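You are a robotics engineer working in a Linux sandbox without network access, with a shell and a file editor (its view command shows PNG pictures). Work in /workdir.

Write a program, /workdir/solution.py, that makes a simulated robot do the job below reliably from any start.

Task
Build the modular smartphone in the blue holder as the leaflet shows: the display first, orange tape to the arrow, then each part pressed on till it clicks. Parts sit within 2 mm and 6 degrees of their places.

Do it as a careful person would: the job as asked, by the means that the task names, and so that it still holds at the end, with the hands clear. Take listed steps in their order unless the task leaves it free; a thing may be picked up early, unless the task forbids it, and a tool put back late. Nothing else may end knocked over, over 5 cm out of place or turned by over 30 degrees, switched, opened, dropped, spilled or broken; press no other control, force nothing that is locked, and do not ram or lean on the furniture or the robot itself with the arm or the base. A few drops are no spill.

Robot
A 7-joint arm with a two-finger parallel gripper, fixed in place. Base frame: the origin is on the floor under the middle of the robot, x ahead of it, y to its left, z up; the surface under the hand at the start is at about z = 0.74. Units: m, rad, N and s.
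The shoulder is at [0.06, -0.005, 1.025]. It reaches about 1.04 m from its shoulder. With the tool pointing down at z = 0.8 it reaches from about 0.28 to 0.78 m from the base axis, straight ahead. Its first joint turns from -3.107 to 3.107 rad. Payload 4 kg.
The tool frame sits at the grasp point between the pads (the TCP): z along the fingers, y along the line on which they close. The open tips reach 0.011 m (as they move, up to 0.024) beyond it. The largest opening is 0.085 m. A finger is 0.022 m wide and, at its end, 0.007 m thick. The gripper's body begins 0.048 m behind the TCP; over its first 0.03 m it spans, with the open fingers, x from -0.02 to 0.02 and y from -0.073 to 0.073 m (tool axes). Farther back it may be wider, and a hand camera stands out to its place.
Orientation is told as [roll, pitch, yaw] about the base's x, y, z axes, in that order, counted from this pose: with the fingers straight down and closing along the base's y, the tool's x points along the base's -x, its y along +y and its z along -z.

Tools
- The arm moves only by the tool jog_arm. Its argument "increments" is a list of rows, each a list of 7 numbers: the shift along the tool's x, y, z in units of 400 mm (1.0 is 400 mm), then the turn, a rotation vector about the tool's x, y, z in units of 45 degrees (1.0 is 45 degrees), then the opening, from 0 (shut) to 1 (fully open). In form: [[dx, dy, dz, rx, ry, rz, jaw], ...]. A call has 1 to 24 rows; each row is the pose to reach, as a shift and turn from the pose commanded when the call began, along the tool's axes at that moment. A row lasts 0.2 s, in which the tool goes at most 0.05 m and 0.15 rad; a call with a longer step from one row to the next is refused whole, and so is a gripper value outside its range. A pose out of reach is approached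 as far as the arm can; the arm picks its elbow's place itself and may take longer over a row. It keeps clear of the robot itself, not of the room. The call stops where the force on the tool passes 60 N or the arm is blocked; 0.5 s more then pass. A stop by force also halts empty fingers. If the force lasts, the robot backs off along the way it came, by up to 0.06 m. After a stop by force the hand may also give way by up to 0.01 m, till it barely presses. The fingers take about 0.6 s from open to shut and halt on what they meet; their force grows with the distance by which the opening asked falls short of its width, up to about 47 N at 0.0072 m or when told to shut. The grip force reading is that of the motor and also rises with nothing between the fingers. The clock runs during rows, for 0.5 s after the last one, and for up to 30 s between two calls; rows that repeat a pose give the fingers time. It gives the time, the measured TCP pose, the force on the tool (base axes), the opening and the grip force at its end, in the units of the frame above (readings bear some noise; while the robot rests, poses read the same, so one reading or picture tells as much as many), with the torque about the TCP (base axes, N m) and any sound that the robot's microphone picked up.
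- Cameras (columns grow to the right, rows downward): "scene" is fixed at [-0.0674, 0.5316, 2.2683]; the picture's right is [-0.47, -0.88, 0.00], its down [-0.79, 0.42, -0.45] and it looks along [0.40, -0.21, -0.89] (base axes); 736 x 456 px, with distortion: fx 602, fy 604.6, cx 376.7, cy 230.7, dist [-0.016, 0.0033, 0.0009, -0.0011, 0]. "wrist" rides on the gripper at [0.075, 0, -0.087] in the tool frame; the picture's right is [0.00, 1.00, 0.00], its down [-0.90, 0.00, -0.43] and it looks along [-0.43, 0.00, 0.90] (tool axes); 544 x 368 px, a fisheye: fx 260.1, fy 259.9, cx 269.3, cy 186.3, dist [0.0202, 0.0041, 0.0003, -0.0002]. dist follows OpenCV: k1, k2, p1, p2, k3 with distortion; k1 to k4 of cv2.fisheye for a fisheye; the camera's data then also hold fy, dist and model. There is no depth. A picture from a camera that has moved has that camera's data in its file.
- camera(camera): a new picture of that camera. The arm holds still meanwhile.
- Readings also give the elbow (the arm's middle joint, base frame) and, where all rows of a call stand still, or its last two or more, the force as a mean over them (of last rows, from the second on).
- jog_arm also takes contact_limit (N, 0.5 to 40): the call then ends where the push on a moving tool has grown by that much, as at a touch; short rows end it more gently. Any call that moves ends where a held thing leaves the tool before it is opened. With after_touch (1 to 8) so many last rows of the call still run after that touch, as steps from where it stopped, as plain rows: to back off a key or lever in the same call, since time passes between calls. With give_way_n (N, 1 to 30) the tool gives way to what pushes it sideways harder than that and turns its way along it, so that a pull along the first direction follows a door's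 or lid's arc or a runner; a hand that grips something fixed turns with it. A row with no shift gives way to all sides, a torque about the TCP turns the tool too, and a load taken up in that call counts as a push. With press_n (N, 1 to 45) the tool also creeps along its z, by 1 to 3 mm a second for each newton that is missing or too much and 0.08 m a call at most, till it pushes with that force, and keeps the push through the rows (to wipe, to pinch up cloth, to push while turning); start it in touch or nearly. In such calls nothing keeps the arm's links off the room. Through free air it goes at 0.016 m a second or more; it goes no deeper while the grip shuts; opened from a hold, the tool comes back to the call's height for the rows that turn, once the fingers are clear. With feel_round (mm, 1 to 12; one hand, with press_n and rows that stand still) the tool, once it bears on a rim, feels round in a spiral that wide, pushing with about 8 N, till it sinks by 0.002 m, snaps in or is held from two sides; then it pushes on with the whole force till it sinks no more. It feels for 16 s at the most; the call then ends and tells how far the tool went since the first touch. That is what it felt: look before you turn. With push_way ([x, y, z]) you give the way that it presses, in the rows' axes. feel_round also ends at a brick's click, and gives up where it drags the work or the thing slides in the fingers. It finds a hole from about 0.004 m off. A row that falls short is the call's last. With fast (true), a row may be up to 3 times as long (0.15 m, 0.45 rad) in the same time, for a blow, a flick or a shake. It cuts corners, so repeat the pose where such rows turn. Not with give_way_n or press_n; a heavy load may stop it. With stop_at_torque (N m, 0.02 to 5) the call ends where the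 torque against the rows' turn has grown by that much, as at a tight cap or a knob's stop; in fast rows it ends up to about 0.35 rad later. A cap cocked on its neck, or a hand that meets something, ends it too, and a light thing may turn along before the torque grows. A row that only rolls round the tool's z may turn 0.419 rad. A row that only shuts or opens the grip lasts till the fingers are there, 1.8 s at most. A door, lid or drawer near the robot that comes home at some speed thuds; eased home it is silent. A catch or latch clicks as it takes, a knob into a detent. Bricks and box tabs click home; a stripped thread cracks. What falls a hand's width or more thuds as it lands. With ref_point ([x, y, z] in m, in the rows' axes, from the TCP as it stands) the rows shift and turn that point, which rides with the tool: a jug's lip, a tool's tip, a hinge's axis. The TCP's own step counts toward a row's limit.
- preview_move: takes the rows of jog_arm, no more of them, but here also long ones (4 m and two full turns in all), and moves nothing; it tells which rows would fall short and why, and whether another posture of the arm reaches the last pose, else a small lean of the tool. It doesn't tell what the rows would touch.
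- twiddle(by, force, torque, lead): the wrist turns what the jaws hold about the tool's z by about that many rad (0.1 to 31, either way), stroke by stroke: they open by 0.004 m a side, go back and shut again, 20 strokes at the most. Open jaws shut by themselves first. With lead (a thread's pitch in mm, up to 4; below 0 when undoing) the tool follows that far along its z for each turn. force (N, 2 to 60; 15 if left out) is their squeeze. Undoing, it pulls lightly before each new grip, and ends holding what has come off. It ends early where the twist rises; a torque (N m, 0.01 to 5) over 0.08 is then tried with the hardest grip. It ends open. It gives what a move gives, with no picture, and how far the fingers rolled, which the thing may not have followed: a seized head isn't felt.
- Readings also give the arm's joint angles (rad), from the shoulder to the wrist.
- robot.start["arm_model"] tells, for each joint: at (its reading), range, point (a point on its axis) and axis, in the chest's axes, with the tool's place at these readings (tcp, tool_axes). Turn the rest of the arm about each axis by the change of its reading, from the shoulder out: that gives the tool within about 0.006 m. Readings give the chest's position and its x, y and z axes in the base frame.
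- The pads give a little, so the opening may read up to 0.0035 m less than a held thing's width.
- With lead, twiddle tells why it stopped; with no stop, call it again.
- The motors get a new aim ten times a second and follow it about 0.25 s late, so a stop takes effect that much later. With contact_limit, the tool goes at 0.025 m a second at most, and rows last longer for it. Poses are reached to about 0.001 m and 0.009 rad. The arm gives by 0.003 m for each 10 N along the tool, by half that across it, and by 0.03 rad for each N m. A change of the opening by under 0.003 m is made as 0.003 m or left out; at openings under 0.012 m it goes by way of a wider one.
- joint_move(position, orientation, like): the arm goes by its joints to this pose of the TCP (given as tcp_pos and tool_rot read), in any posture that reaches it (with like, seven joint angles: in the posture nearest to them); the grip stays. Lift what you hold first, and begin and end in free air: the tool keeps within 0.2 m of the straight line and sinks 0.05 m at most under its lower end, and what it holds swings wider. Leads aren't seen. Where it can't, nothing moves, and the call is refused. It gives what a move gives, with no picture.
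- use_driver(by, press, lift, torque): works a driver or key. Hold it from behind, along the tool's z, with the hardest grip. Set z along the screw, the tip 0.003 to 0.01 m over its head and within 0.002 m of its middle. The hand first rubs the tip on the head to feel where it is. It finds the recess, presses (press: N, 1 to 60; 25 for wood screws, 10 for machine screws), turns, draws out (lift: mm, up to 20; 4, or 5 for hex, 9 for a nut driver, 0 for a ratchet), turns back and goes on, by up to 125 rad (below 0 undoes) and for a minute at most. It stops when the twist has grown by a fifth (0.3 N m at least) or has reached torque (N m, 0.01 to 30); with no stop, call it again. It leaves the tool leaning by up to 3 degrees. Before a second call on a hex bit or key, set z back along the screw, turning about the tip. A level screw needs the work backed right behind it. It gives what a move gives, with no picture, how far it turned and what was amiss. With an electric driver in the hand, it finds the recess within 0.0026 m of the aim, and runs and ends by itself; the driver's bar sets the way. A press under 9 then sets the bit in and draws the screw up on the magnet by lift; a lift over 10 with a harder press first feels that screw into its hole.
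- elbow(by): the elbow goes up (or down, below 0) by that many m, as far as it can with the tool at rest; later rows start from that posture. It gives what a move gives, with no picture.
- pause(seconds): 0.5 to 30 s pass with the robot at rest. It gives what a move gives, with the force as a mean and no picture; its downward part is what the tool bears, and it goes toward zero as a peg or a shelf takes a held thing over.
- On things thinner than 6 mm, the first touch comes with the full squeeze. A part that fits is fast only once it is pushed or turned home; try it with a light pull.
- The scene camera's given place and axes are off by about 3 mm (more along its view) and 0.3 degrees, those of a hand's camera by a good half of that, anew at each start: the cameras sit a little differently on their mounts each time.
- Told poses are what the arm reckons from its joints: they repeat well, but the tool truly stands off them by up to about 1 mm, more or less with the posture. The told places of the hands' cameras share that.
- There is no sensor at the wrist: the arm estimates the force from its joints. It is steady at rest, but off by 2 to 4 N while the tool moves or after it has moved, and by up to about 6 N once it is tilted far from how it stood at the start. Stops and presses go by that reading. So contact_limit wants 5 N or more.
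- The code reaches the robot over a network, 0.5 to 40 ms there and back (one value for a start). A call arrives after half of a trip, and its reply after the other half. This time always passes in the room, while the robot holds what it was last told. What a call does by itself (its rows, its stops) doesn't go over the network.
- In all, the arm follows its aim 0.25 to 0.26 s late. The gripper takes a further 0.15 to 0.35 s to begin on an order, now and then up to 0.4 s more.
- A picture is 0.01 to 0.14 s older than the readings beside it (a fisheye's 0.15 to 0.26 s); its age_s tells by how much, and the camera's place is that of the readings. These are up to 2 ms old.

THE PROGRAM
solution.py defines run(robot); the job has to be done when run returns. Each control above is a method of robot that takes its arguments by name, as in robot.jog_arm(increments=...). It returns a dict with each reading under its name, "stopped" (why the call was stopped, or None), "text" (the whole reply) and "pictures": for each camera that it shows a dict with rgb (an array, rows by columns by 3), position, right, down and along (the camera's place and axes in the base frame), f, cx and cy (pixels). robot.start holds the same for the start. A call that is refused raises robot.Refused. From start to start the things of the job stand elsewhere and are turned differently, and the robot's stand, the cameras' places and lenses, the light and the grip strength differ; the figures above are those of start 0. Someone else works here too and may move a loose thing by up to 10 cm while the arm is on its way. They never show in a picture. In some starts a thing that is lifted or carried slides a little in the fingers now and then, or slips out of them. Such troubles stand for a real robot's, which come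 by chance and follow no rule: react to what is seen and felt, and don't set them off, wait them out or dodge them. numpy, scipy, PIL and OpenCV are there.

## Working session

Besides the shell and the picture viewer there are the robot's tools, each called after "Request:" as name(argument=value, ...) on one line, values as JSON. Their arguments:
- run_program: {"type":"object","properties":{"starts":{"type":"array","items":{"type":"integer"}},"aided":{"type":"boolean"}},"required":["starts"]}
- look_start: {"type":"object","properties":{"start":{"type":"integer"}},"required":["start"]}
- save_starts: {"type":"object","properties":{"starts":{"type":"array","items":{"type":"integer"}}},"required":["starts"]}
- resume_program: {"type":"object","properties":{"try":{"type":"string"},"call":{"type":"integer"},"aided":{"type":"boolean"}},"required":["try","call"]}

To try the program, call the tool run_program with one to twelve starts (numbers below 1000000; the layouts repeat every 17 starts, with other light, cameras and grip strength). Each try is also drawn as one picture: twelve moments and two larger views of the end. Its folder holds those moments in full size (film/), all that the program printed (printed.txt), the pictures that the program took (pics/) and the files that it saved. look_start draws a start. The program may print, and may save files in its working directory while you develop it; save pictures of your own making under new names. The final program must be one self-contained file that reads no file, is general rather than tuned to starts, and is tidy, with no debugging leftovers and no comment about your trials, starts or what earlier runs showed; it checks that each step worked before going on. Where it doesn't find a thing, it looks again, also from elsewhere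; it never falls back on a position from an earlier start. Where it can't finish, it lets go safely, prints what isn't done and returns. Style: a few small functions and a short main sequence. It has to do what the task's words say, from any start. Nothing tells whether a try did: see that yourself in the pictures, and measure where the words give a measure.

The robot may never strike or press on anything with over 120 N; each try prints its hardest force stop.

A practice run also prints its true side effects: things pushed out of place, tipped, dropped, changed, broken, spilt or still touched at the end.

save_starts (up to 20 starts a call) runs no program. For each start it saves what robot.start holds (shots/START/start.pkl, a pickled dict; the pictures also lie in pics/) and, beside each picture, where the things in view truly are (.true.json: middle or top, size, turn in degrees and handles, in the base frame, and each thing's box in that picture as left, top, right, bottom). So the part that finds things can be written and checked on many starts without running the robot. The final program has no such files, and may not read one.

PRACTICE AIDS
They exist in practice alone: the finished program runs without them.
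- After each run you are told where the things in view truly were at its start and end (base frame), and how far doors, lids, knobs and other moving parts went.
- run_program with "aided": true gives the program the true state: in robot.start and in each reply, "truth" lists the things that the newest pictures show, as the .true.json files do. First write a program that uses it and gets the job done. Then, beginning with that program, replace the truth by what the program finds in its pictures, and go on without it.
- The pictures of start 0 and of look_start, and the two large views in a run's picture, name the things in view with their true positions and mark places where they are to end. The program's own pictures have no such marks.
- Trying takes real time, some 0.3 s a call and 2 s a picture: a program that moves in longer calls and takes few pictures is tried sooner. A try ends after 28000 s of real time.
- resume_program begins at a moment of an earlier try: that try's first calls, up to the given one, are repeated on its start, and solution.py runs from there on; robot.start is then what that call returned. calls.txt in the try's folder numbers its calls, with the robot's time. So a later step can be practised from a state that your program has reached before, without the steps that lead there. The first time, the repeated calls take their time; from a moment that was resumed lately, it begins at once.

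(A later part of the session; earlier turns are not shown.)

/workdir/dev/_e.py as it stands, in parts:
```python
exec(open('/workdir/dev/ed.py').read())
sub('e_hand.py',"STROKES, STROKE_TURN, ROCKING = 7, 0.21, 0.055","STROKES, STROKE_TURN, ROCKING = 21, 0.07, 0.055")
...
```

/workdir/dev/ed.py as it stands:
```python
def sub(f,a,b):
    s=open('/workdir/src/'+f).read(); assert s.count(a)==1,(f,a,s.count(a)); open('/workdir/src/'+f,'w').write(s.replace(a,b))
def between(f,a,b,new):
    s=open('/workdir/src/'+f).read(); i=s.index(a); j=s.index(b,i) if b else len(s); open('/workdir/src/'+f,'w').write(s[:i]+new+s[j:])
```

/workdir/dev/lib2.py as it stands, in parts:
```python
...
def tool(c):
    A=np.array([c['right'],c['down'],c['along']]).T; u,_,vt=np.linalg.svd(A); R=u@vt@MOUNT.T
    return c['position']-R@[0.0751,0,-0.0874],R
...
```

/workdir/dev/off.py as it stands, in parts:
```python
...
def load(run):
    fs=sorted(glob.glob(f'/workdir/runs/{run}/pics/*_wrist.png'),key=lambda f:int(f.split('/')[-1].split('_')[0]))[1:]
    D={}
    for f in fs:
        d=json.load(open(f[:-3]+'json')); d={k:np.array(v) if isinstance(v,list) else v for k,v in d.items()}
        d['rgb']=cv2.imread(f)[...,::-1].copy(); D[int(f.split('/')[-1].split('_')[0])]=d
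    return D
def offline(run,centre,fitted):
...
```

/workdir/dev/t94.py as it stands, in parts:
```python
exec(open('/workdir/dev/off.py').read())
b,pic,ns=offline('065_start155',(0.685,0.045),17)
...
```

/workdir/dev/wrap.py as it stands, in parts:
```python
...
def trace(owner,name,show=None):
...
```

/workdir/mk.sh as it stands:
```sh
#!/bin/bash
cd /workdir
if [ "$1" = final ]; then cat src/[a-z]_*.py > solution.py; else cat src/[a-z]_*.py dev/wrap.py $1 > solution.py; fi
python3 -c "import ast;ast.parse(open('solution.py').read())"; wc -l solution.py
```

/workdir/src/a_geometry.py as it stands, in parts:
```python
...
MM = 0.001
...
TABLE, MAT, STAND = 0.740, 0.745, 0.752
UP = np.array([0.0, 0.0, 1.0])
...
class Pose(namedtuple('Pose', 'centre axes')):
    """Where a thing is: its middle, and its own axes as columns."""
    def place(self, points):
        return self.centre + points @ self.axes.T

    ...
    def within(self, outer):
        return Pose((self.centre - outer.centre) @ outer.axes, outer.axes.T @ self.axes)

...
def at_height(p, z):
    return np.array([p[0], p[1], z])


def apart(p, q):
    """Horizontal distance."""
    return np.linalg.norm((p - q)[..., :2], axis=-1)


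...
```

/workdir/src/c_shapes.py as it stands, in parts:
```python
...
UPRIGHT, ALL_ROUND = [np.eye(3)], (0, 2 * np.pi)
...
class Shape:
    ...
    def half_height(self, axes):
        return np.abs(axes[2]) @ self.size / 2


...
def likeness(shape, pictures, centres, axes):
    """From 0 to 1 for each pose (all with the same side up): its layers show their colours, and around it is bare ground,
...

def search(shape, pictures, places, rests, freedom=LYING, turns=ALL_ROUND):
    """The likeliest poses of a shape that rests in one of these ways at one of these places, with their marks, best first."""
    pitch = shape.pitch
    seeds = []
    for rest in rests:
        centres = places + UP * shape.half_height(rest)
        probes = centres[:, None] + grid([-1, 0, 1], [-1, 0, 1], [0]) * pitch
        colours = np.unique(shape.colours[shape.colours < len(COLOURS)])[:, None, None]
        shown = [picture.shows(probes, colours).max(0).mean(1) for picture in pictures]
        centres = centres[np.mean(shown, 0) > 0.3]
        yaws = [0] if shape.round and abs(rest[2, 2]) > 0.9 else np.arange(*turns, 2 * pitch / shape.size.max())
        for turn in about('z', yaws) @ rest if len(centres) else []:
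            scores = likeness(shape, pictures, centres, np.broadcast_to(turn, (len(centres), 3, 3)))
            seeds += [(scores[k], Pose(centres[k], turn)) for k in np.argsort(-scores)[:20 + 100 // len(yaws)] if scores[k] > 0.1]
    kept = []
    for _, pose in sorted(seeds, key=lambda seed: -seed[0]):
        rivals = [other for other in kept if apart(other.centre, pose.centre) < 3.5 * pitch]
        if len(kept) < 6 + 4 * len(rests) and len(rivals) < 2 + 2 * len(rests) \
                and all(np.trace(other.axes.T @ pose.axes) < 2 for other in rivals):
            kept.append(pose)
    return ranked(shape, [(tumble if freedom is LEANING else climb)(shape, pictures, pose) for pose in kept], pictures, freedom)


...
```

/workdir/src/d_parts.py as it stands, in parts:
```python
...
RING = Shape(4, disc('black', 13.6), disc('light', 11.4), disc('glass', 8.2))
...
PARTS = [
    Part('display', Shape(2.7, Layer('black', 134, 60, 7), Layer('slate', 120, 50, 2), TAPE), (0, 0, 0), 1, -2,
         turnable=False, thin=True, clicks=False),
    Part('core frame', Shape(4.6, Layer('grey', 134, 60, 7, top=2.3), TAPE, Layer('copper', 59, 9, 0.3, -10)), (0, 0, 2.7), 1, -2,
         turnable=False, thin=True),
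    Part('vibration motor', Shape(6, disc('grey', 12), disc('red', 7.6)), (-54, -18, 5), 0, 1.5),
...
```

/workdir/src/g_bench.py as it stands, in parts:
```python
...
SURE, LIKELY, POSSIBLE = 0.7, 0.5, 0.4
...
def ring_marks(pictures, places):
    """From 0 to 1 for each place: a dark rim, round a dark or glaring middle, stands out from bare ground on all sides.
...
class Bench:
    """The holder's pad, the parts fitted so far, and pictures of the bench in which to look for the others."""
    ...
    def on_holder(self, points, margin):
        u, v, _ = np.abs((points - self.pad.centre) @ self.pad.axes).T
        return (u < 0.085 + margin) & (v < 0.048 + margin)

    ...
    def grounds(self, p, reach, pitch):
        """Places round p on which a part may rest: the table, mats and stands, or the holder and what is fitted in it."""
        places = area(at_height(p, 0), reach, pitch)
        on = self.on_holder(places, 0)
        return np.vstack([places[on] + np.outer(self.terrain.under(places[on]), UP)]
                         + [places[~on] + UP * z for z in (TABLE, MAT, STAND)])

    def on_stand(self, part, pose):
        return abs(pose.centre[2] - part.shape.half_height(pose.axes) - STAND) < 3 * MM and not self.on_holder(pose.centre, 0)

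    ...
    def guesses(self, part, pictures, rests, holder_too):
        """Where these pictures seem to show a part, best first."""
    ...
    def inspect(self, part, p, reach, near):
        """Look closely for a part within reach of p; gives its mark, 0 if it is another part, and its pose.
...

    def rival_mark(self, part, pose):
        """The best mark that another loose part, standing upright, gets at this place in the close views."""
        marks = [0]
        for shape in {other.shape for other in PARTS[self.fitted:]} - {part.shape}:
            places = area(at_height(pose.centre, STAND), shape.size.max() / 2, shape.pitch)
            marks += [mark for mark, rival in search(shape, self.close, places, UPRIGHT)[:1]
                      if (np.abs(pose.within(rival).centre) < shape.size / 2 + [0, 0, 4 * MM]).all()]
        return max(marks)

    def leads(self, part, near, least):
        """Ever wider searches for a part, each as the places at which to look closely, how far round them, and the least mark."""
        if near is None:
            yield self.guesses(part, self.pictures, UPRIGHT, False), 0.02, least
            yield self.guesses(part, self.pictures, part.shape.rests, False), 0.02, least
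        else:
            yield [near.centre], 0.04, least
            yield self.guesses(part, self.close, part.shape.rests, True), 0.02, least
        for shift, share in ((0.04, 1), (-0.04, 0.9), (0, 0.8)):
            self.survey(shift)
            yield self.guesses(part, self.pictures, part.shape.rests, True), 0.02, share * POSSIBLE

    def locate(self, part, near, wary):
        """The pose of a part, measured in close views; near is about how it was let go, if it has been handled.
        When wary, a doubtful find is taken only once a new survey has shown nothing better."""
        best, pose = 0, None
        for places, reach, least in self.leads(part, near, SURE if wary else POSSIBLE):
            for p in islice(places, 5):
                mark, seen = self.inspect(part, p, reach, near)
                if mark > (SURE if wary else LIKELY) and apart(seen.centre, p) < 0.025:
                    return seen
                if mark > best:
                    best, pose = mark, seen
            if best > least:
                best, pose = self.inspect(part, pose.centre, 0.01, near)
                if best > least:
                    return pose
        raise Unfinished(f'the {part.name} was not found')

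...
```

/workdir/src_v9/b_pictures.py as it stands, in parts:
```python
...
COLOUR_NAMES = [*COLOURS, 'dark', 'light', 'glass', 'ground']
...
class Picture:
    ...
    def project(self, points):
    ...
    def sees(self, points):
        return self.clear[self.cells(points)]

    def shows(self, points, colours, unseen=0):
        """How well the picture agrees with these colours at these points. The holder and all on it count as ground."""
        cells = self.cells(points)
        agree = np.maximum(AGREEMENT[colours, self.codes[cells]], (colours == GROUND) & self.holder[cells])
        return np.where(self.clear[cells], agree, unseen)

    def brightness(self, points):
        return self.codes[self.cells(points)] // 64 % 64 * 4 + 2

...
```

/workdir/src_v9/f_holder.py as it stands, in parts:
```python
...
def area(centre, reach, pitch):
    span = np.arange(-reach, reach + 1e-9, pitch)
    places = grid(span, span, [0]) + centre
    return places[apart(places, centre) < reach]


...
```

Request:
run_program(starts=[155,172,189], aided=false)

```text
start 155: the program ran to its end; ended at 1679 s after 1319 calls; force stops 0; side effects: none; picture: runs/066_start155/film.png
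truly, at the start (base frame, m): display module middle [0.557, 0.301, 0.753], turned -90.0 degrees; core frame middle [0.652, 0.3, 0.754], turned -90.0 degrees; speaker module middle [0.527, -0.106, 0.755], turned -90.0 degrees; charging port module middle [0.526, -0.158, 0.755], turned -90.0 degrees; vibration motor middle [0.526, -0.21, 0.755], turned -90.0 degrees; module bracket middle [0.701, -0.263, 0.754], turned -90.0 degrees; logic board middle [0.556, 0.187, 0.753], turned -90.0 degrees; processor shield middle [0.526, -0.262, 0.754], turned -90.0 degrees; radio shield middle [0.582, -0.106, 0.754], turned -90.0 degrees; sim holder middle [0.581, -0.158, 0.754], turned -90.0 degrees; wide camera middle [0.581, -0.21, 0.754], turned -90.0 degrees; zoom camera middle [0.581, -0.262, 0.754], turned -90.0 degrees; earpiece module middle [0.637, -0.106, 0.754], turned -90.0 degrees; slim battery middle [0.651, 0.186, 0.755], turned -90.0 degrees; charging coil middle [0.746, 0.186, 0.754], turned -90.0 degrees; teal back shell middle [0.747, 0.3, 0.755], turned -90.0 degrees
truly, at the end (base frame, m): display module middle [0.685, 0.045, 0.757], turned -90.0 degrees; core frame middle [0.685, 0.045, 0.761], turned -90.0 degrees; teal back shell middle [0.685, 0.045, 0.766], turned -90.0 degrees; camera bezel middle [0.693, -0.01, 0.773], turned -90.0 degrees; lens ring middle [0.685, -0.01, 0.776], turned 1.0 degrees; lens ring middle [0.701, -0.01, 0.776], turned -42.0 degrees; module parts board middle [0.621, -0.184, 0.748], turned -90.0 degrees; phone leaflet middle [0.932, 0.109, 0.873], turned -91.0 degrees; housing parts board middle [0.651, 0.26, 0.749], turned -90.0 degrees; spares board middle [0.66, -0.425, 0.749], turned -90.0 degrees

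start 172: the program ran to its end; ended at 1314 s after 1058 calls; force stops 0; side effects: none; picture: runs/066_start172/film.png
truly, at the start (base frame, m): display module middle [0.556, 0.301, 0.753], turned -90.0 degrees; core frame middle [0.651, 0.301, 0.754], turned -90.0 degrees; speaker module middle [0.527, -0.106, 0.755], turned -90.0 degrees; charging port module middle [0.526, -0.158, 0.755], turned -90.0 degrees; vibration motor middle [0.526, -0.21, 0.755], turned -90.0 degrees; module bracket middle [0.701, -0.262, 0.754], turned -90.0 degrees; logic board middle [0.556, 0.187, 0.753], turned -90.0 degrees; processor shield middle [0.526, -0.262, 0.754], turned -90.0 degrees; sim holder middle [0.581, -0.158, 0.754], turned -90.0 degrees; wide camera middle [0.581, -0.21, 0.754], turned -90.0 degrees; zoom camera middle [0.581, -0.262, 0.754], turned -90.0 degrees; earpiece module middle [0.637, -0.106, 0.754], turned -90.0 degrees; slim battery middle [0.651, 0.187, 0.755], turned -90.0 degrees; charging coil middle [0.746, 0.186, 0.754], turned -90.0 degrees; teal back shell middle [0.746, 0.3, 0.755], turned -90.0 degrees; camera bezel middle [0.701, -0.184, 0.754], turned -90.0 degrees
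truly, at the end (base frame, m): display module middle [0.685, 0.045, 0.757], turned -90.0 degrees; core frame middle [0.685, 0.045, 0.761], turned -90.0 degrees; teal back shell middle [0.685, 0.045, 0.766], turned -90.0 degrees; camera bezel middle [0.694, -0.01, 0.773], turned -90.0 degrees; lens ring middle [0.686, -0.01, 0.776], turned -1.0 degrees; lens ring middle [0.702, -0.01, 0.776], turned -47.0 degrees; module parts board middle [0.621, -0.184, 0.748], turned -90.0 degrees; phone leaflet middle [0.933, 0.11, 0.873], turned -91.0 degrees; housing parts board middle [0.651, 0.261, 0.749], turned -90.0 degrees; spares board middle [0.66, -0.425, 0.749], turned -90.0 degrees

start 189: the program ran to its end; ended at 4624 s after 3318 calls; force stops 1, the hardest at 60 N; side effects: none; picture: runs/066_start189/film.png
truly, at the start (base frame, m): display module middle [0.556, 0.301, 0.753], turned -90.0 degrees; core frame middle [0.651, 0.301, 0.754], turned -90.0 degrees; speaker module middle [0.527, -0.106, 0.755], turned -90.0 degrees; charging port module middle [0.526, -0.158, 0.755], turned -90.0 degrees; vibration motor middle [0.526, -0.21, 0.755], turned -90.0 degrees; module bracket middle [0.701, -0.262, 0.754], turned -90.0 degrees; logic board middle [0.556, 0.187, 0.753], turned -90.0 degrees; processor shield middle [0.526, -0.262, 0.754], turned -90.0 degrees; radio shield middle [0.582, -0.106, 0.754], turned -90.0 degrees; sim holder middle [0.581, -0.158, 0.754], turned -90.0 degrees; wide camera middle [0.581, -0.21, 0.754], turned -90.0 degrees; zoom camera middle [0.581, -0.262, 0.754], turned -90.0 degrees; earpiece module middle [0.637, -0.106, 0.754], turned -90.0 degrees; slim battery middle [0.651, 0.187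, 0.755], turned -90.0 degrees; charging coil middle [0.746, 0.186, 0.754], turned -90.0 degrees; teal back shell middle [0.746, 0.3, 0.755], turned -90.0 degrees
truly, at the end (base frame, m): display module middle [0.685, 0.045, 0.757], turned -90.0 degrees; core frame middle [0.685, 0.045, 0.761], turned -90.0 degrees; teal back shell middle [0.685, 0.045, 0.766], turned -90.0 degrees; camera bezel middle [0.694, -0.01, 0.773], turned -90.0 degrees; lens ring middle [0.686, -0.01, 0.776], turned -175.0 degrees; lens ring middle [0.702, -0.01, 0.776], turned -40.0 degrees; module parts board middle [0.621, -0.184, 0.748], turned -90.0 degrees; phone leaflet middle [0.931, 0.109, 0.873], turned -91.0 degrees; housing parts board middle [0.651, 0.261, 0.749], turned -90.0 degrees; spares board middle [0.66, -0.425, 0.749], turned -90.0 degrees
```

```bash
cd /workdir; wc -c runs/066_*/printed.txt | head -3; python3 dev/sheet_final.py 066_start189; python3 - <<'E'
import cv2
im=cv2.imread('/workdir/view/final_066_start189.png'); cv2.imwrite('/workdir/view/f189.png',cv2.resize(im,None,fx=.8,fy=.8,interpolation=cv2.INTER_AREA))
E
```

```text
0 runs/066_start155/printed.txt
0 runs/066_start172/printed.txt
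0 runs/066_start189/printed.txt
066_start189 133
```

View /workdir/view/f189.png

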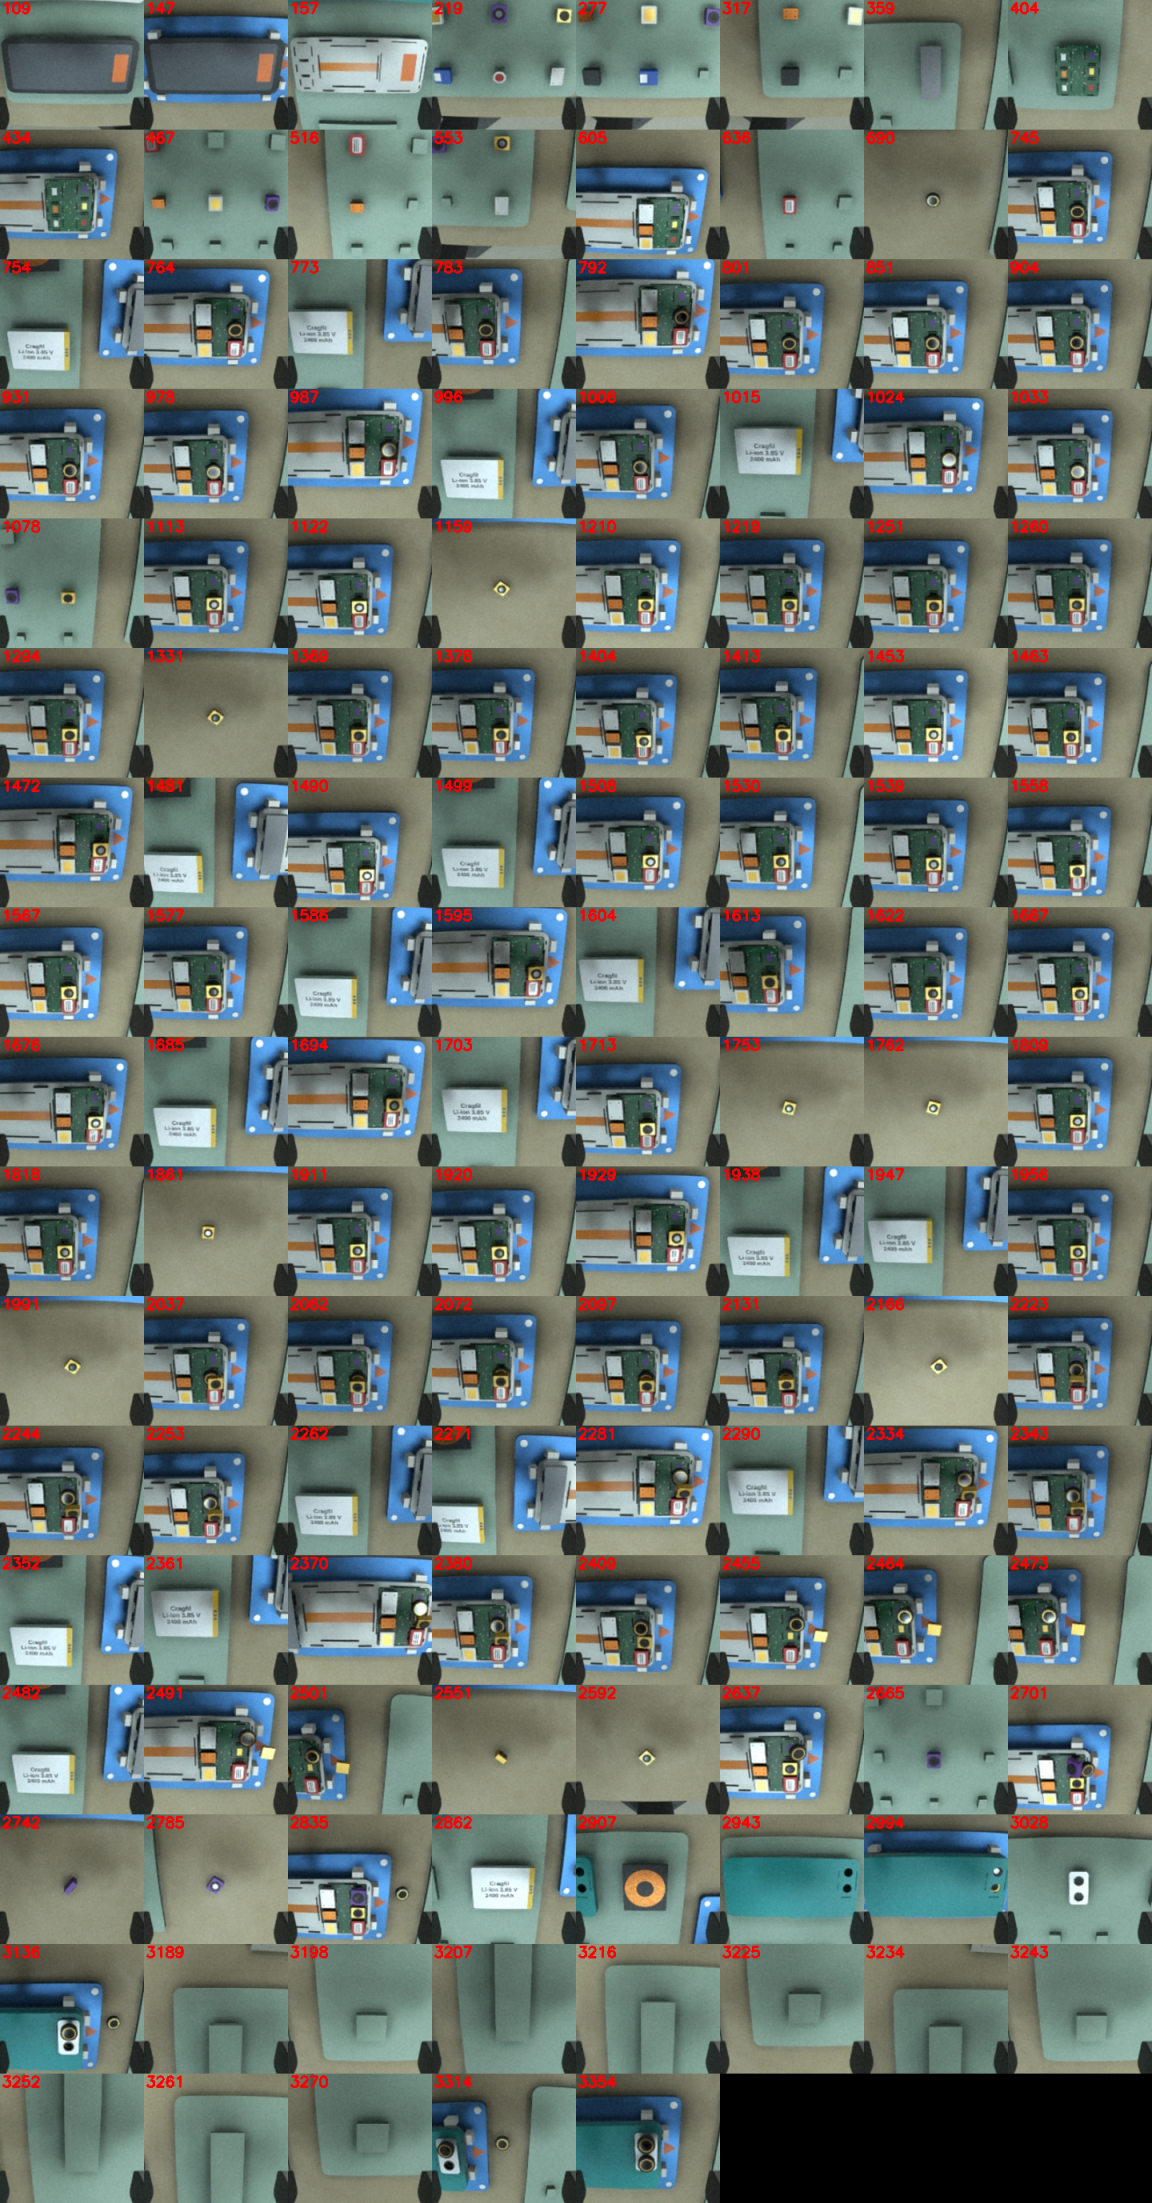

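```bash
cd /workdir && export OMP_NUM_THREADS=1; cat > dev/t95.py <<'E'
exec(open('/workdir/dev/off.py').read())
b,pic,ns=offline('066_start189',(0.685,0.045),11); zoom=PARTS[11]; ring=PARTS[17]
print('guesses',[(p*1e3).round().tolist() for p in islice(b.guesses(zoom,b.pictures,UPRIGHT,False),5)])
tiles=[]
for n,p in [(690,(0.567,-0.015,0.748)),(1078,(0.581,-0.262,0.748))]:
    i=ns.index(n); P=[pic(k) for k in (ns[i],ns[i-1],ns[i-2])]; p=np.array(p); b.close_views=lambda *a:P
    for part in (zoom,ring):
        m,pose=b.inspect(part,p,0.02,None)
        print(n,part.name,'%.2f'%m,(pose.centre*1e3).round(1) if pose else None, 'tilt %.2f rival %.2f like %.2f'%(pose.tilt,b.rival_mark(part,pose),likeness(part.shape,P,pose.centre[None],pose.axes[None])[0]) if pose else '')
    for q in P:
        c=q.project(p+[0,0,-0.004 if n==690 else 0.008]).astype(int); tiles.append(cv2.resize(np.uint8(q.rgb.clip(0,255))[c[1]-20:c[1]+20,c[0]-20:c[0]+20,::-1],None,fx=6,fy=6,interpolation=cv2.INTER_CUBIC))
cv2.imwrite('view/t95.png',np.hstack(tiles))
E
python3 dev/t95.py
```

```text
guesses [[568.0, -17.0, 738.0], [580.0, -263.0, 760.0], [650.0, 159.0, 749.0], [583.0, -160.0, 751.0]]
690 zoom camera 0.54 [567.4 -15.8 742.4] tilt 0.00 rival 0.00 like 0.68
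690 first lens ring 0.57 [567.6 -15.7 743.2] tilt 0.00 rival 0.00 like 0.56
1078 zoom camera 0.87 [ 580.9 -263.   755.1] tilt 0.00 rival 0.40 like 0.87
1078 first lens ring 0.00 None 
```

View /workdir/view/t95.png

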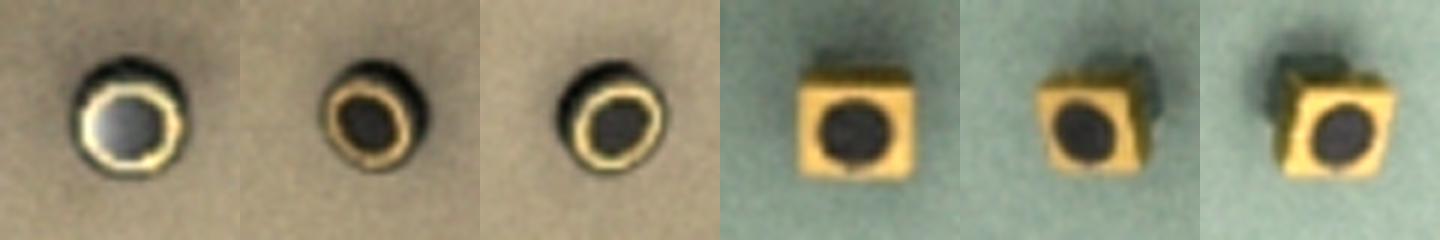

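```bash
cd /workdir && export OMP_NUM_THREADS=1; cat > dev/t96.py <<'E'
import sys,pickle
exec(open('/workdir/dev/off.py').read())
C={4:(.635,.145),5:(.635,.045),6:(.685,.245),7:(.585,.145),8:(.585,.095),9:(.685,.095),10:(.685,.145),11:(.535,.195),12:(.685,.195),13:(.585,.095),14:(.635,.195),15:(.535,.045),16:(.585,.195),0:(.685,.195),1:(.585,.145),2:(.685,.045),3:(.585,.095)}
def triples(run,ns):
    P={n:np.array(json.load(open(glob.glob(f'/workdir/runs/{run}/pics/%03d_wrist.json'%n)[0]))['position']) for n in ns}
    for i in range(23,len(ns)):
        a,b_,c=(P[ns[k]] for k in (i-2,i-1,i))
        if abs(abs(a[1]-b_[1])-0.17)<0.012 and abs((a[1]+b_[1])/2-c[1])<0.012: yield [ns[i],ns[i-1],ns[i-2]]
def aim(q): return q.tool.centre+q.tool.axes[:,2]*0.05
if __name__=='__main__':
  for run in sorted(r.split('/')[-1] for r in glob.glob('/workdir/runs/06[456]_*'))[int(sys.argv[1])::2]:
    b,pic,ns=offline(run,C[int(run.split('start')[1])%17],11); zoom=PARTS[11]; ring=PARTS[17]; rival=b.rival_mark; b.rival_mark=lambda *a:0
    out=[]
    for T in list(triples(run,ns))[16:]:
        P=[pic(k) for k in T]; p=at_height(aim(P[0]),0.745)
        if b.on_holder(p,0.003): continue
        b.close=P; b.close_views=lambda *a:P
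        f=search(RING,P,b.grounds(p,0.02,RING.pitch/1.5),UPRIGHT)
        if not f or f[0][0]<0.42 or abs(f[0][1].centre[2]-0.755)<0.003: continue
        m,pose=b.inspect(zoom,p,0.02,None)
        if not pose: out.append('0/%.2f'%f[0][0]); continue
        z=pose.centre[2]-zoom.shape.half_height(pose.axes)
        r=search(RING,P,area(at_height(pose.centre,z),0.007,RING.pitch),UPRIGHT)
        out.append('%.2f/%.2f/%.2f'%(m,f[0][0],r[0][0] if r else 0))
    print(run,' '.join(out),flush=True)
E
(python3 dev/t96.py 0 > /tmp/a.txt 2>&1 & python3 dev/t96.py 1 > /tmp/b.txt 2>&1; wait); cat /tmp/a.txt /tmp/b.txt | sort; python3 - <<'E'
import glob,re,collections
M=collections.defaultdict(list)
for d in sorted(glob.glob('/workdir/runs/0[56]*/trace.txt')):
    if d.split('/')[-2][:3] not in('054','056','060'): continue
    for blk in open(d).read().split('== ')[1:]:
        head=blk.split(' plan ')[0]; ms=re.findall(r'inspect #\d+ at \[.*?\] -> ([\d.]+) (\[.*?\])?',head)
        if ms and 'ring' not in blk[:20]: M[blk[:blk.index('#')]].append((float(ms[-1][0]),float(ms[-1][1].strip('[]').split()[2]),len(ms)))
for k,v in M.items(): print(k,'mark %.2f-%.2f z %.1f-%.1f looks'%(min(x[0] for x in v),max(x[0] for x in v),min(x[1] for x in v),max(x[1] for x in v)),max(x[2] for x in v))
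E
```

```text
064_start140 0.44/0.58/0.58 0.47/0.58/0.58
064_start141 0.49/0.51/0.51 0.57/0.57/0.57
064_start142 0.46/0.56/0.56 0.41/0.59/0.59
064_start143 0.40/0.60/0.59 0.53/0.59/0.58
064_start144 0/0.58 0/0.59
064_start145 0/0.61
064_start146 0/0.57 0/0.59
064_start147 0.57/0.55/0.54 0.58/0.55/0.56
064_start148 0.45/0.57/0.57 0.54/0.56/0.57
064_start149 0/0.53 0/0.58
065_start150 0/0.51 0/0.57 0/0.64 0/0.63
065_start151 0/0.54 0/0.56
065_start152 0.30/0.48/0.00 0.50/0.53/0.43
065_start153 0.39/0.56/0.00 0.52/0.58/0.59
065_start154 0/0.54 0.53/0.55/0.55
065_start155 0.46/0.44/0.00 0.49/0.43/0.00
065_start156 0.49/0.56/0.57 0.44/0.54/0.55
066_start155 0.52/0.44/0.45 0.40/0.42/0.00 0.46/0.44/0.00
066_start172 0/0.58
066_start189 0.49/0.42/0.42 0.53/0.44/0.43 0.59/0.54/0.55
display  mark 0.77-0.87 z 752.7-754.0 looks 1
core frame  mark 0.72-0.88 z 753.8-755.1 looks 1
vibration motor  mark 0.79-0.93 z 754.6-756.1 looks 1
charging port  mark 0.87-0.96 z 754.8-756.2 looks 1
speaker  mark 0.87-0.95 z 754.6-756.2 looks 1
module bracket  mark 0.67-0.80 z 753.9-755.6 looks 1
logic board  mark 0.66-0.77 z 753.3-755.0 looks 1
SIM holder  mark 0.54-0.88 z 754.0-755.5 looks 1
radio shield  mark 0.72-0.95 z 753.9-755.4 looks 1
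processor shield  mark 0.80-0.94 z 753.9-755.6 looks 1
earpiece  mark 0.90-0.98 z 754.1-755.5 looks 1
zoom camera  mark 0.73-0.97 z 754.3-755.5 looks 1
wide camera  mark 0.88-0.95 z 754.0-755.5 looks 1
battery  mark 0.82-0.91 z 754.5-755.8 looks 1
charging coil  mark 0.70-0.79 z 753.6-755.2 looks 1
back shell  mark 0.77-0.93 z 753.5-755.0 looks 1
camera bezel  mark 0.77-0.88 z 753.8-755.3 looks 1
```

```bash
cd /workdir && export OMP_NUM_THREADS=1; cat > /tmp/fix.py <<'E'
exec(open('/workdir/dev/ed.py').read())
between('g_bench.py','    def rival_mark(self, part, pose):','    def leads(','''    def rival_mark(self, part, pose):
        """The best mark that another loose part, standing upright, gets at this place in the close views. Lens rings have
        no stands, and their marks are raised, as their narrow bands blur."""
        marks = [0]
        for shape in {other.shape for other in PARTS[self.fitted:]} - {part.shape}:
            places, weight = area(at_height(pose.centre, STAND), shape.size.max() / 2, shape.pitch), 1
            if shape is RING and not self.on_holder(pose.centre, 0):
                places, weight = self.grounds(pose.centre, 0.012, shape.pitch / 1.5), 1.35
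            marks += [mark * weight for mark, rival in search(shape, self.close, places, UPRIGHT)[:1]
                      if (np.abs(pose.within(rival).centre) < shape.size / 2 + [0, 0, 4 * MM]).all()]
        return max(marks)

''')
sub('g_bench.py','''                if mark > (SURE if wary else LIKELY) and apart(seen.centre, p) < 0.025:
''','''                strayed = seen and not near and part.shape is not RING and not self.on_stand(part, seen)
                if mark > (SURE if wary or strayed else LIKELY) and apart(seen.centre, p) < 0.025:
''')
E
python3 /tmp/fix.py; cat > dev/t97.py <<'E'
import sys
__name__='x'; exec(open('/workdir/dev/t96.py').read())
for run in sorted(r.split('/')[-1] for r in glob.glob('/workdir/runs/06[456]_*'))[int(sys.argv[1])::2]:
    b,pic,ns=offline(run,C[int(run.split('start')[1])%17],11); zoom=PARTS[11]; ring=PARTS[17]
    G=list(islice(b.guesses(ring,b.pictures,UPRIGHT,False),12)); out=[]
    for T in list(triples(run,ns))[16:]:
        P=[pic(k) for k in T]; p=at_height(aim(P[0]),0.745)
        if b.on_holder(p,0.003): continue
        b.close=P; b.close_views=lambda *a:P
        f=search(RING,P,b.grounds(p,0.02,RING.pitch/1.5),UPRIGHT)
        if not f or f[0][0]<0.42 or abs(f[0][1].centre[2]-0.755)<0.003: continue
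        m,pose=b.inspect(zoom,p,0.02,None)
        out.append('#%d zoom %.2f rank %s'%(T[0],m,[k for k,g in enumerate(G) if apart(g,f[0][1].centre)<0.012]))
    print(run,' | '.join(out),flush=True)
E
(python3 dev/t97.py 0 > /tmp/a.txt 2>&1 & python3 dev/t97.py 1 > /tmp/b.txt 2>&1; wait); cat /tmp/a.txt /tmp/b.txt | sort
```

```text
064_start140 #935 zoom 0.00 rank [0] | #1169 zoom 0.00 rank []
064_start141 #903 zoom 0.00 rank [0] | #1001 zoom 0.00 rank [1]
064_start142 #940 zoom 0.00 rank [1] | #1040 zoom 0.00 rank [0]
064_start143 #975 zoom 0.00 rank [0] | #1070 zoom 0.00 rank [1]
064_start144 #993 zoom 0.00 rank [0] | #1773 zoom 0.00 rank [1]
064_start145 #1591 zoom 0.00 rank [1]
064_start146 #1001 zoom 0.00 rank [0] | #1090 zoom 0.00 rank [1]
064_start147 #990 zoom 0.00 rank [0] | #1082 zoom 0.00 rank [1]
064_start148 #909 zoom 0.00 rank [0] | #1003 zoom 0.00 rank [1]
064_start149 #922 zoom 0.00 rank [0] | #1315 zoom 0.00 rank [1]
065_start150 #856 zoom 0.00 rank [4] | #913 zoom 0.00 rank [0] | #1302 zoom 0.00 rank [4] | #1417 zoom 0.00 rank []
065_start151 #954 zoom 0.00 rank [0] | #1054 zoom 0.00 rank [1]
065_start152 #985 zoom 0.00 rank [0] | #995 zoom 0.00 rank [1]
065_start153 #978 zoom 0.00 rank [0] | #1072 zoom 0.00 rank [1]
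065_start154 #1017 zoom 0.00 rank [] | #1113 zoom 0.00 rank [1]
065_start155 #930 zoom 0.00 rank [1] | #967 zoom 0.00 rank [1]
065_start156 #970 zoom 0.00 rank [0] | #1076 zoom 0.00 rank [1]
066_start155 #1104 zoom 0.00 rank [1] | #1232 zoom 0.00 rank [1] | #1277 zoom 0.00 rank [1]
066_start172 #1021 zoom 0.00 rank [1]
066_start189 #1753 zoom 0.00 rank [] | #1762 zoom 0.00 rank [] | #3314 zoom 0.00 rank []
```

```bash
cd /workdir && export OMP_NUM_THREADS=1; cat > dev/t98.py <<'E'
__name__='x'; exec(open('/workdir/dev/t96.py').read())
run='066_start189'; b,pic,ns=offline(run,(.685,.045),11)
for n,k in [(1078,11),(1159,11),(1331,11),(1753,11),(1762,11),(1861,11),(1991,11),(2166,11),(2551,11),(2592,11),(2742,12),(2785,12)]:
    i=ns.index(n); P=[pic(q) for q in (ns[i],ns[i-1],ns[i-2])]; p=at_height(aim(P[0]),0.745); b.close_views=lambda *a:P; part=PARTS[k]; b.fitted=k
    R=Bench.rival_mark; b.rival_mark=lambda *a:0
    m,pose=b.inspect(part,p,0.02,Pose(p,np.eye(3)))
    print(n,part.name,'%.2f tilt %.0f rival %.2f'%(m,np.degrees(pose.tilt),R(b,part,pose)),flush=True)
E
python3 dev/t98.py
```

```text
1078 zoom camera 0.78 tilt 0 rival 0.53
1159 zoom camera 0.51 tilt 0 rival 0.56
1331 zoom camera 0.52 tilt 0 rival 0.53
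1753 zoom camera 0.49 tilt 0 rival 0.60
1762 zoom camera 0.53 tilt 0 rival 0.60
1861 zoom camera 0.61 tilt 0 rival 0.57
1991 zoom camera 0.58 tilt 0 rival 0.56
2166 zoom camera 0.67 tilt 0 rival 0.56
2551 zoom camera 0.54 tilt 90 rival 0.20
2592 zoom camera 0.61 tilt 0 rival 0.54
2742 wide camera 0.71 tilt 90 rival 0.19
2785 wide camera 0.71 tilt 0 rival 0.35
```

```bash
cd /workdir && export OMP_NUM_THREADS=1; cat > dev/t99.py <<'E'
import sys,pickle
__name__='x'; exec(open('/workdir/dev/t96.py').read())
BLACK=COLOUR_NAMES.index('black'); DARK=COLOUR_NAMES.index('dark')
def wall(pose,P):
    v=[];w=[]
    for q in P:
        s=RING.spots[(RING.spots[:,5]==0)]; d=(q.eye-pose.centre)@pose.axes; s=s[s[:,3:6]@d>0.8*np.hypot(*d[:2])]
        v.append(q.shows(pose.place(s[:,:3]),BLACK).mean()); w.append(np.median(q.brightness(pose.place(s[:,:3]))))
    return v,w
for run in sorted(r.split('/')[-1] for r in glob.glob('/workdir/runs/06[456]_*'))[int(sys.argv[1])::2]:
    b,pic,ns=offline(run,C[int(run.split('start')[1])%17],11); zoom=PARTS[11]; b.rival_mark=lambda *a:0
    for T in list(triples(run,ns))[10:]:
        P=[pic(k) for k in T]; p=at_height(aim(P[0]),0.745)
        if b.on_holder(p,0.003): continue
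        b.close=P; b.close_views=lambda *a:P
        f=search(RING,P,b.grounds(p,0.012,RING.pitch/1.5),UPRIGHT)
        if not f or f[0][0]<0.3: continue
        m,pose=b.inspect(zoom,p,0.01,None); r=f[0][1]; v,w=wall(r,P)
        if m>0.3: print('%s#%d z %.0f zoom %.2f ring %.2f black %.2f bright %s marks %.2f'%(run[:3]+run[-4:],T[0],r.centre[2]*1e3,m,f[0][0],np.mean(v),np.int32(w),ring_marks(P,area(r.centre+UP*2*MM,2*MM,MM)).max()),flush=True)
E
(python3 dev/t99.py 0 > /tmp/a.txt 2>&1 & python3 dev/t99.py 1 > /tmp/b.txt 2>&1; wait); cat /tmp/a.txt /tmp/b.txt | sort -k9,9n | awk '{printf "%s z%s Z%s R%s b%s m%s | ", $1,$3,$5,$7,$9,$NF; if (NR%2==0) print ""}'
```

```text
064t140#637 z755 Z0.90 R0.37 b0.00 m0.45 | 064t141#636 z755 Z0.82 R0.37 b0.00 m0.48 | 
064t142#682 z755 Z0.82 R0.39 b0.00 m0.46 | 064t143#707 z755 Z0.76 R0.40 b0.00 m0.51 | 
064t144#686 z756 Z0.93 R0.37 b0.00 m0.40 | 064t145#665 z755 Z0.93 R0.38 b0.00 m0.47 | 
064t146#727 z755 Z0.92 R0.39 b0.00 m0.43 | 064t147#693 z754 Z0.88 R0.40 b0.00 m0.40 | 
064t149#650 z755 Z0.92 R0.38 b0.00 m0.41 | 065t150#645 z755 Z0.93 R0.40 b0.00 m0.43 | 
065t151#671 z756 Z0.90 R0.41 b0.00 m0.40 | 065t152#642 z755 Z0.87 R0.38 b0.00 m0.40 | 
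065t153#652 z755 Z0.89 R0.41 b0.00 m0.45 | 065t154#635 z755 Z0.79 R0.38 b0.00 m0.41 | 
065t155#649 z755 Z0.80 R0.34 b0.00 m0.40 | 065t156#674 z755 Z0.84 R0.37 b0.00 m0.48 | 
066t155#834 z755 Z0.84 R0.33 b0.00 m0.41 | 066t189#1078 z755 Z0.86 R0.38 b0.00 m0.48 | 
066t189#1159 z744 Z0.51 R0.40 b0.00 m0.37 | 066t189#1331 z743 Z0.52 R0.40 b0.00 m0.37 | 
066t189#1753 z743 Z0.49 R0.43 b0.00 m0.39 | 066t189#1762 z744 Z0.53 R0.43 b0.00 m0.38 | 
066t189#1861 z744 Z0.61 R0.43 b0.00 m0.41 | 066t189#1991 z744 Z0.58 R0.41 b0.00 m0.45 | 
066t189#2166 z744 Z0.67 R0.41 b0.00 m0.52 | 066t189#2592 z744 Z0.61 R0.40 b0.00 m0.37 | 
064t148#638 z755 Z0.81 R0.39 b0.01 m0.40 | 066t172#650 z754 Z0.86 R0.37 b0.01 m0.49 | 
065t152#985 z746 Z0.30 R0.35 b0.39 m0.55 | 065t155#967 z743 Z0.49 R0.43 b0.59 m0.49 | 
065t155#930 z743 Z0.46 R0.44 b0.62 m0.47 | 066t155#1277 z743 Z0.46 R0.44 b0.63 m0.57 | 
065t152#1107 z743 Z0.35 R0.48 b0.64 m0.68 | 064t148#1003 z743 Z0.54 R0.56 b0.74 m0.85 | 
066t155#1232 z743 Z0.40 R0.43 b0.75 m0.49 | 066t155#1104 z743 Z0.52 R0.44 b0.80 m0.71 | 
065t156#1076 z743 Z0.44 R0.54 b0.83 m0.60 | 065t153#1072 z743 Z0.52 R0.59 b0.88 m0.80 | 
064t147#1082 z741 Z0.58 R0.56 b0.90 m0.80 | 064t148#909 z748 Z0.45 R0.57 b0.90 m0.79 | 
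065t153#978 z743 Z0.39 R0.56 b0.90 m0.57 | 064t141#903 z743 Z0.49 R0.52 b0.92 m0.80 | 
064t147#990 z741 Z0.57 R0.54 b0.92 m0.76 | 064t142#1040 z743 Z0.41 R0.60 b0.93 m0.68 | 
064t142#940 z742 Z0.46 R0.55 b0.96 m0.82 | 064t143#975 z743 Z0.40 R0.59 b0.96 m0.71 | 
065t152#995 z743 Z0.50 R0.53 b0.96 m0.72 | 065t154#1113 z743 Z0.53 R0.53 b0.96 m0.75 | 
064t145#1052 z743 Z0.34 R0.57 b0.97 m0.83 | 064t140#1169 z743 Z0.47 R0.58 b0.98 m0.80 | 
064t141#1001 z743 Z0.57 R0.58 b0.98 m0.80 | 065t156#970 z748 Z0.49 R0.56 b0.98 m0.89 | 
064t140#935 z748 Z0.44 R0.58 b0.99 m0.82 | 066t189#3314 z743 Z0.59 R0.54 b0.99 m0.64 | 
066t189#690 z743 Z0.53 R0.56 b0.99 m0.67 | 064t143#1070 z748 Z0.53 R0.58 b1.00 m0.92 | 
```

```bash
cd /workdir && export OMP_NUM_THREADS=1; cat > /tmp/fix.py <<'E'
exec(open('/workdir/dev/ed.py').read())
between('g_bench.py','    def rival_mark(self, part, pose):','    def leads(','''    def rival_mark(self, part, pose):
        """The best mark that another loose part, standing upright, gets at this place in the close views. A lens ring has no
        stand, and from above it resembles a camera module; its black wall tells it from one."""
        marks = [0]
        for shape in {other.shape for other in PARTS[self.fitted:]} - {part.shape}:
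            places = area(at_height(pose.centre, STAND), shape.size.max() / 2, shape.pitch)
            if shape is RING and not self.on_holder(pose.centre, 0):
                places = self.grounds(pose.centre, 0.012, shape.pitch / 1.5)
            for mark, rival in search(shape, self.close, places, UPRIGHT)[:1]:
                if (np.abs(pose.within(rival).centre) < shape.size / 2 + [0, 0, 4 * MM]).all():
                    marks.append(mark * (1.4 * (wall_likeness(shape, rival, self.close) > 0.3) if shape is RING else 1))
        return max(marks)

''')
sub('c_shapes.py','''def search(shape, pictures,''','''def wall_likeness(shape, pose, pictures):
    """From 0 to 1: a round shape's side wall shows its body's colour where it faces the cameras."""
    wall, scores = shape.spots[shape.spots[:, 5] == 0], []
    for picture in pictures:
        facing = wall[:, 3:6] @ ((picture.eye - pose.centre) @ pose.axes)
        scores.append(picture.shows(pose.place(wall[facing >= 0.8 * facing.max(), :3]), shape.colours[0]).mean())
    return np.mean(scores)


def search(shape, pictures,''')
E
python3 /tmp/fix.py; (python3 dev/t98.py > /tmp/c.txt 2>&1; python3 dev/t97.py 0 > /tmp/a.txt 2>&1) & python3 dev/t97.py 1 > /tmp/b.txt 2>&1; wait; cat /tmp/c.txt; cat /tmp/a.txt /tmp/b.txt | grep -o "#[0-9]* zoom [0-9.]*" | awk '$3>0 {print} END {print NR, "views"}'; grep -i -A5 traceback /tmp/a.txt /tmp/b.txt
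```

```text
1078 zoom camera 0.78 tilt 0 rival 0.00
1159 zoom camera 0.51 tilt 0 rival 0.00
1331 zoom camera 0.52 tilt 0 rival 0.00
1753 zoom camera 0.49 tilt 0 rival 0.00
1762 zoom camera 0.53 tilt 0 rival 0.00
1861 zoom camera 0.61 tilt 0 rival 0.00
1991 zoom camera 0.58 tilt 0 rival 0.00
2166 zoom camera 0.67 tilt 0 rival 0.00
2551 zoom camera 0.54 tilt 90 rival 0.00
2592 zoom camera 0.61 tilt 0 rival 0.00
2742 wide camera 0.71 tilt 90 rival 0.00
2785 wide camera 0.71 tilt 0 rival 0.08
#1753 zoom 0.49
#1762 zoom 0.53
42 views
```

```bash
cd /workdir && export OMP_NUM_THREADS=1; cat > dev/t100.py <<'E'
__name__='x'; exec(open('/workdir/dev/t96.py').read())
rows=[]
for run,n in [('064_start140',1169),('065_start150',1417),('065_start150',856)]:
    b,pic,ns=offline(run,C[int(run.split('start')[1])%17],17)
    i=ns.index(n); P=[pic(q) for q in (ns[i],ns[i-1],ns[i-2])]; p=at_height(aim(P[0]),0.745)
    r=search(RING,P,b.grounds(p,0.02,RING.pitch/1.5),UPRIGHT)[0][1]; pl=area(at_height(r.centre,0.745),4*MM,MM)
    print(run,n,(r.centre*1e3).round(),'mark %.2f'%ring_marks(b.pictures,pl).max(),[(round(float(apart(q.eye,r.centre)),2),bool(q.sees(r.centre)),round(float(ring_marks([q],pl).max()),2)) for q in b.pictures if apart(q.eye,r.centre)<0.25])
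    t=[]
    for q in sorted(b.pictures,key=lambda q:apart(q.eye,r.centre))[:5]:
        c=q.project(r.centre); t.append(cv2.resize(cv2.getRectSubPix(np.uint8(q.rgb.clip(0,255))[...,::-1].copy(),(90,90),tuple(map(float,c))),None,fx=2,fy=2))
    rows.append(np.hstack(t))
cv2.imwrite('view/t100.png',np.vstack(rows))
E
python3 dev/t100.py
```

```text
064_start140 1169 [ 475. -191.  743.] mark 0.28 [(0.19, True, 0.75), (0.04, True, 0.07), (0.11, False, 0.0), (0.17, False, 0.0), (0.25, False, 0.0)]
065_start150 1417 [616. -89. 748.] mark 0.04 [(0.19, True, 0.04), (0.14, True, 0.0), (0.03, False, 0.0), (0.03, True, 0.04), (0.14, True, 0.03)]
065_start150 856 [685. -54. 748.] mark 0.42 [(0.23, False, 0.0), (0.21, False, 0.0), (0.11, True, 0.67), (0.07, True, 0.56), (0.11, True, 0.18)]
```

View /workdir/view/t100.png

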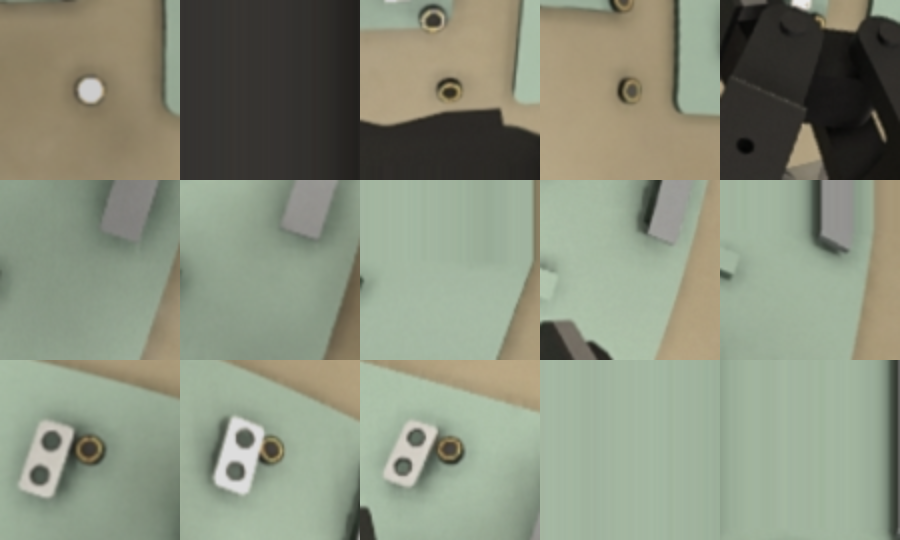

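```bash
cd /workdir && ./mk.sh final && awk 'length($0)>130' solution.py; cp -r src src_v10; cp solution.py data/final_v10.py; md5sum solution.py
```

```text
1456 solution.py
5886d12d560085925c6eb11b738687ab  solution.py
```

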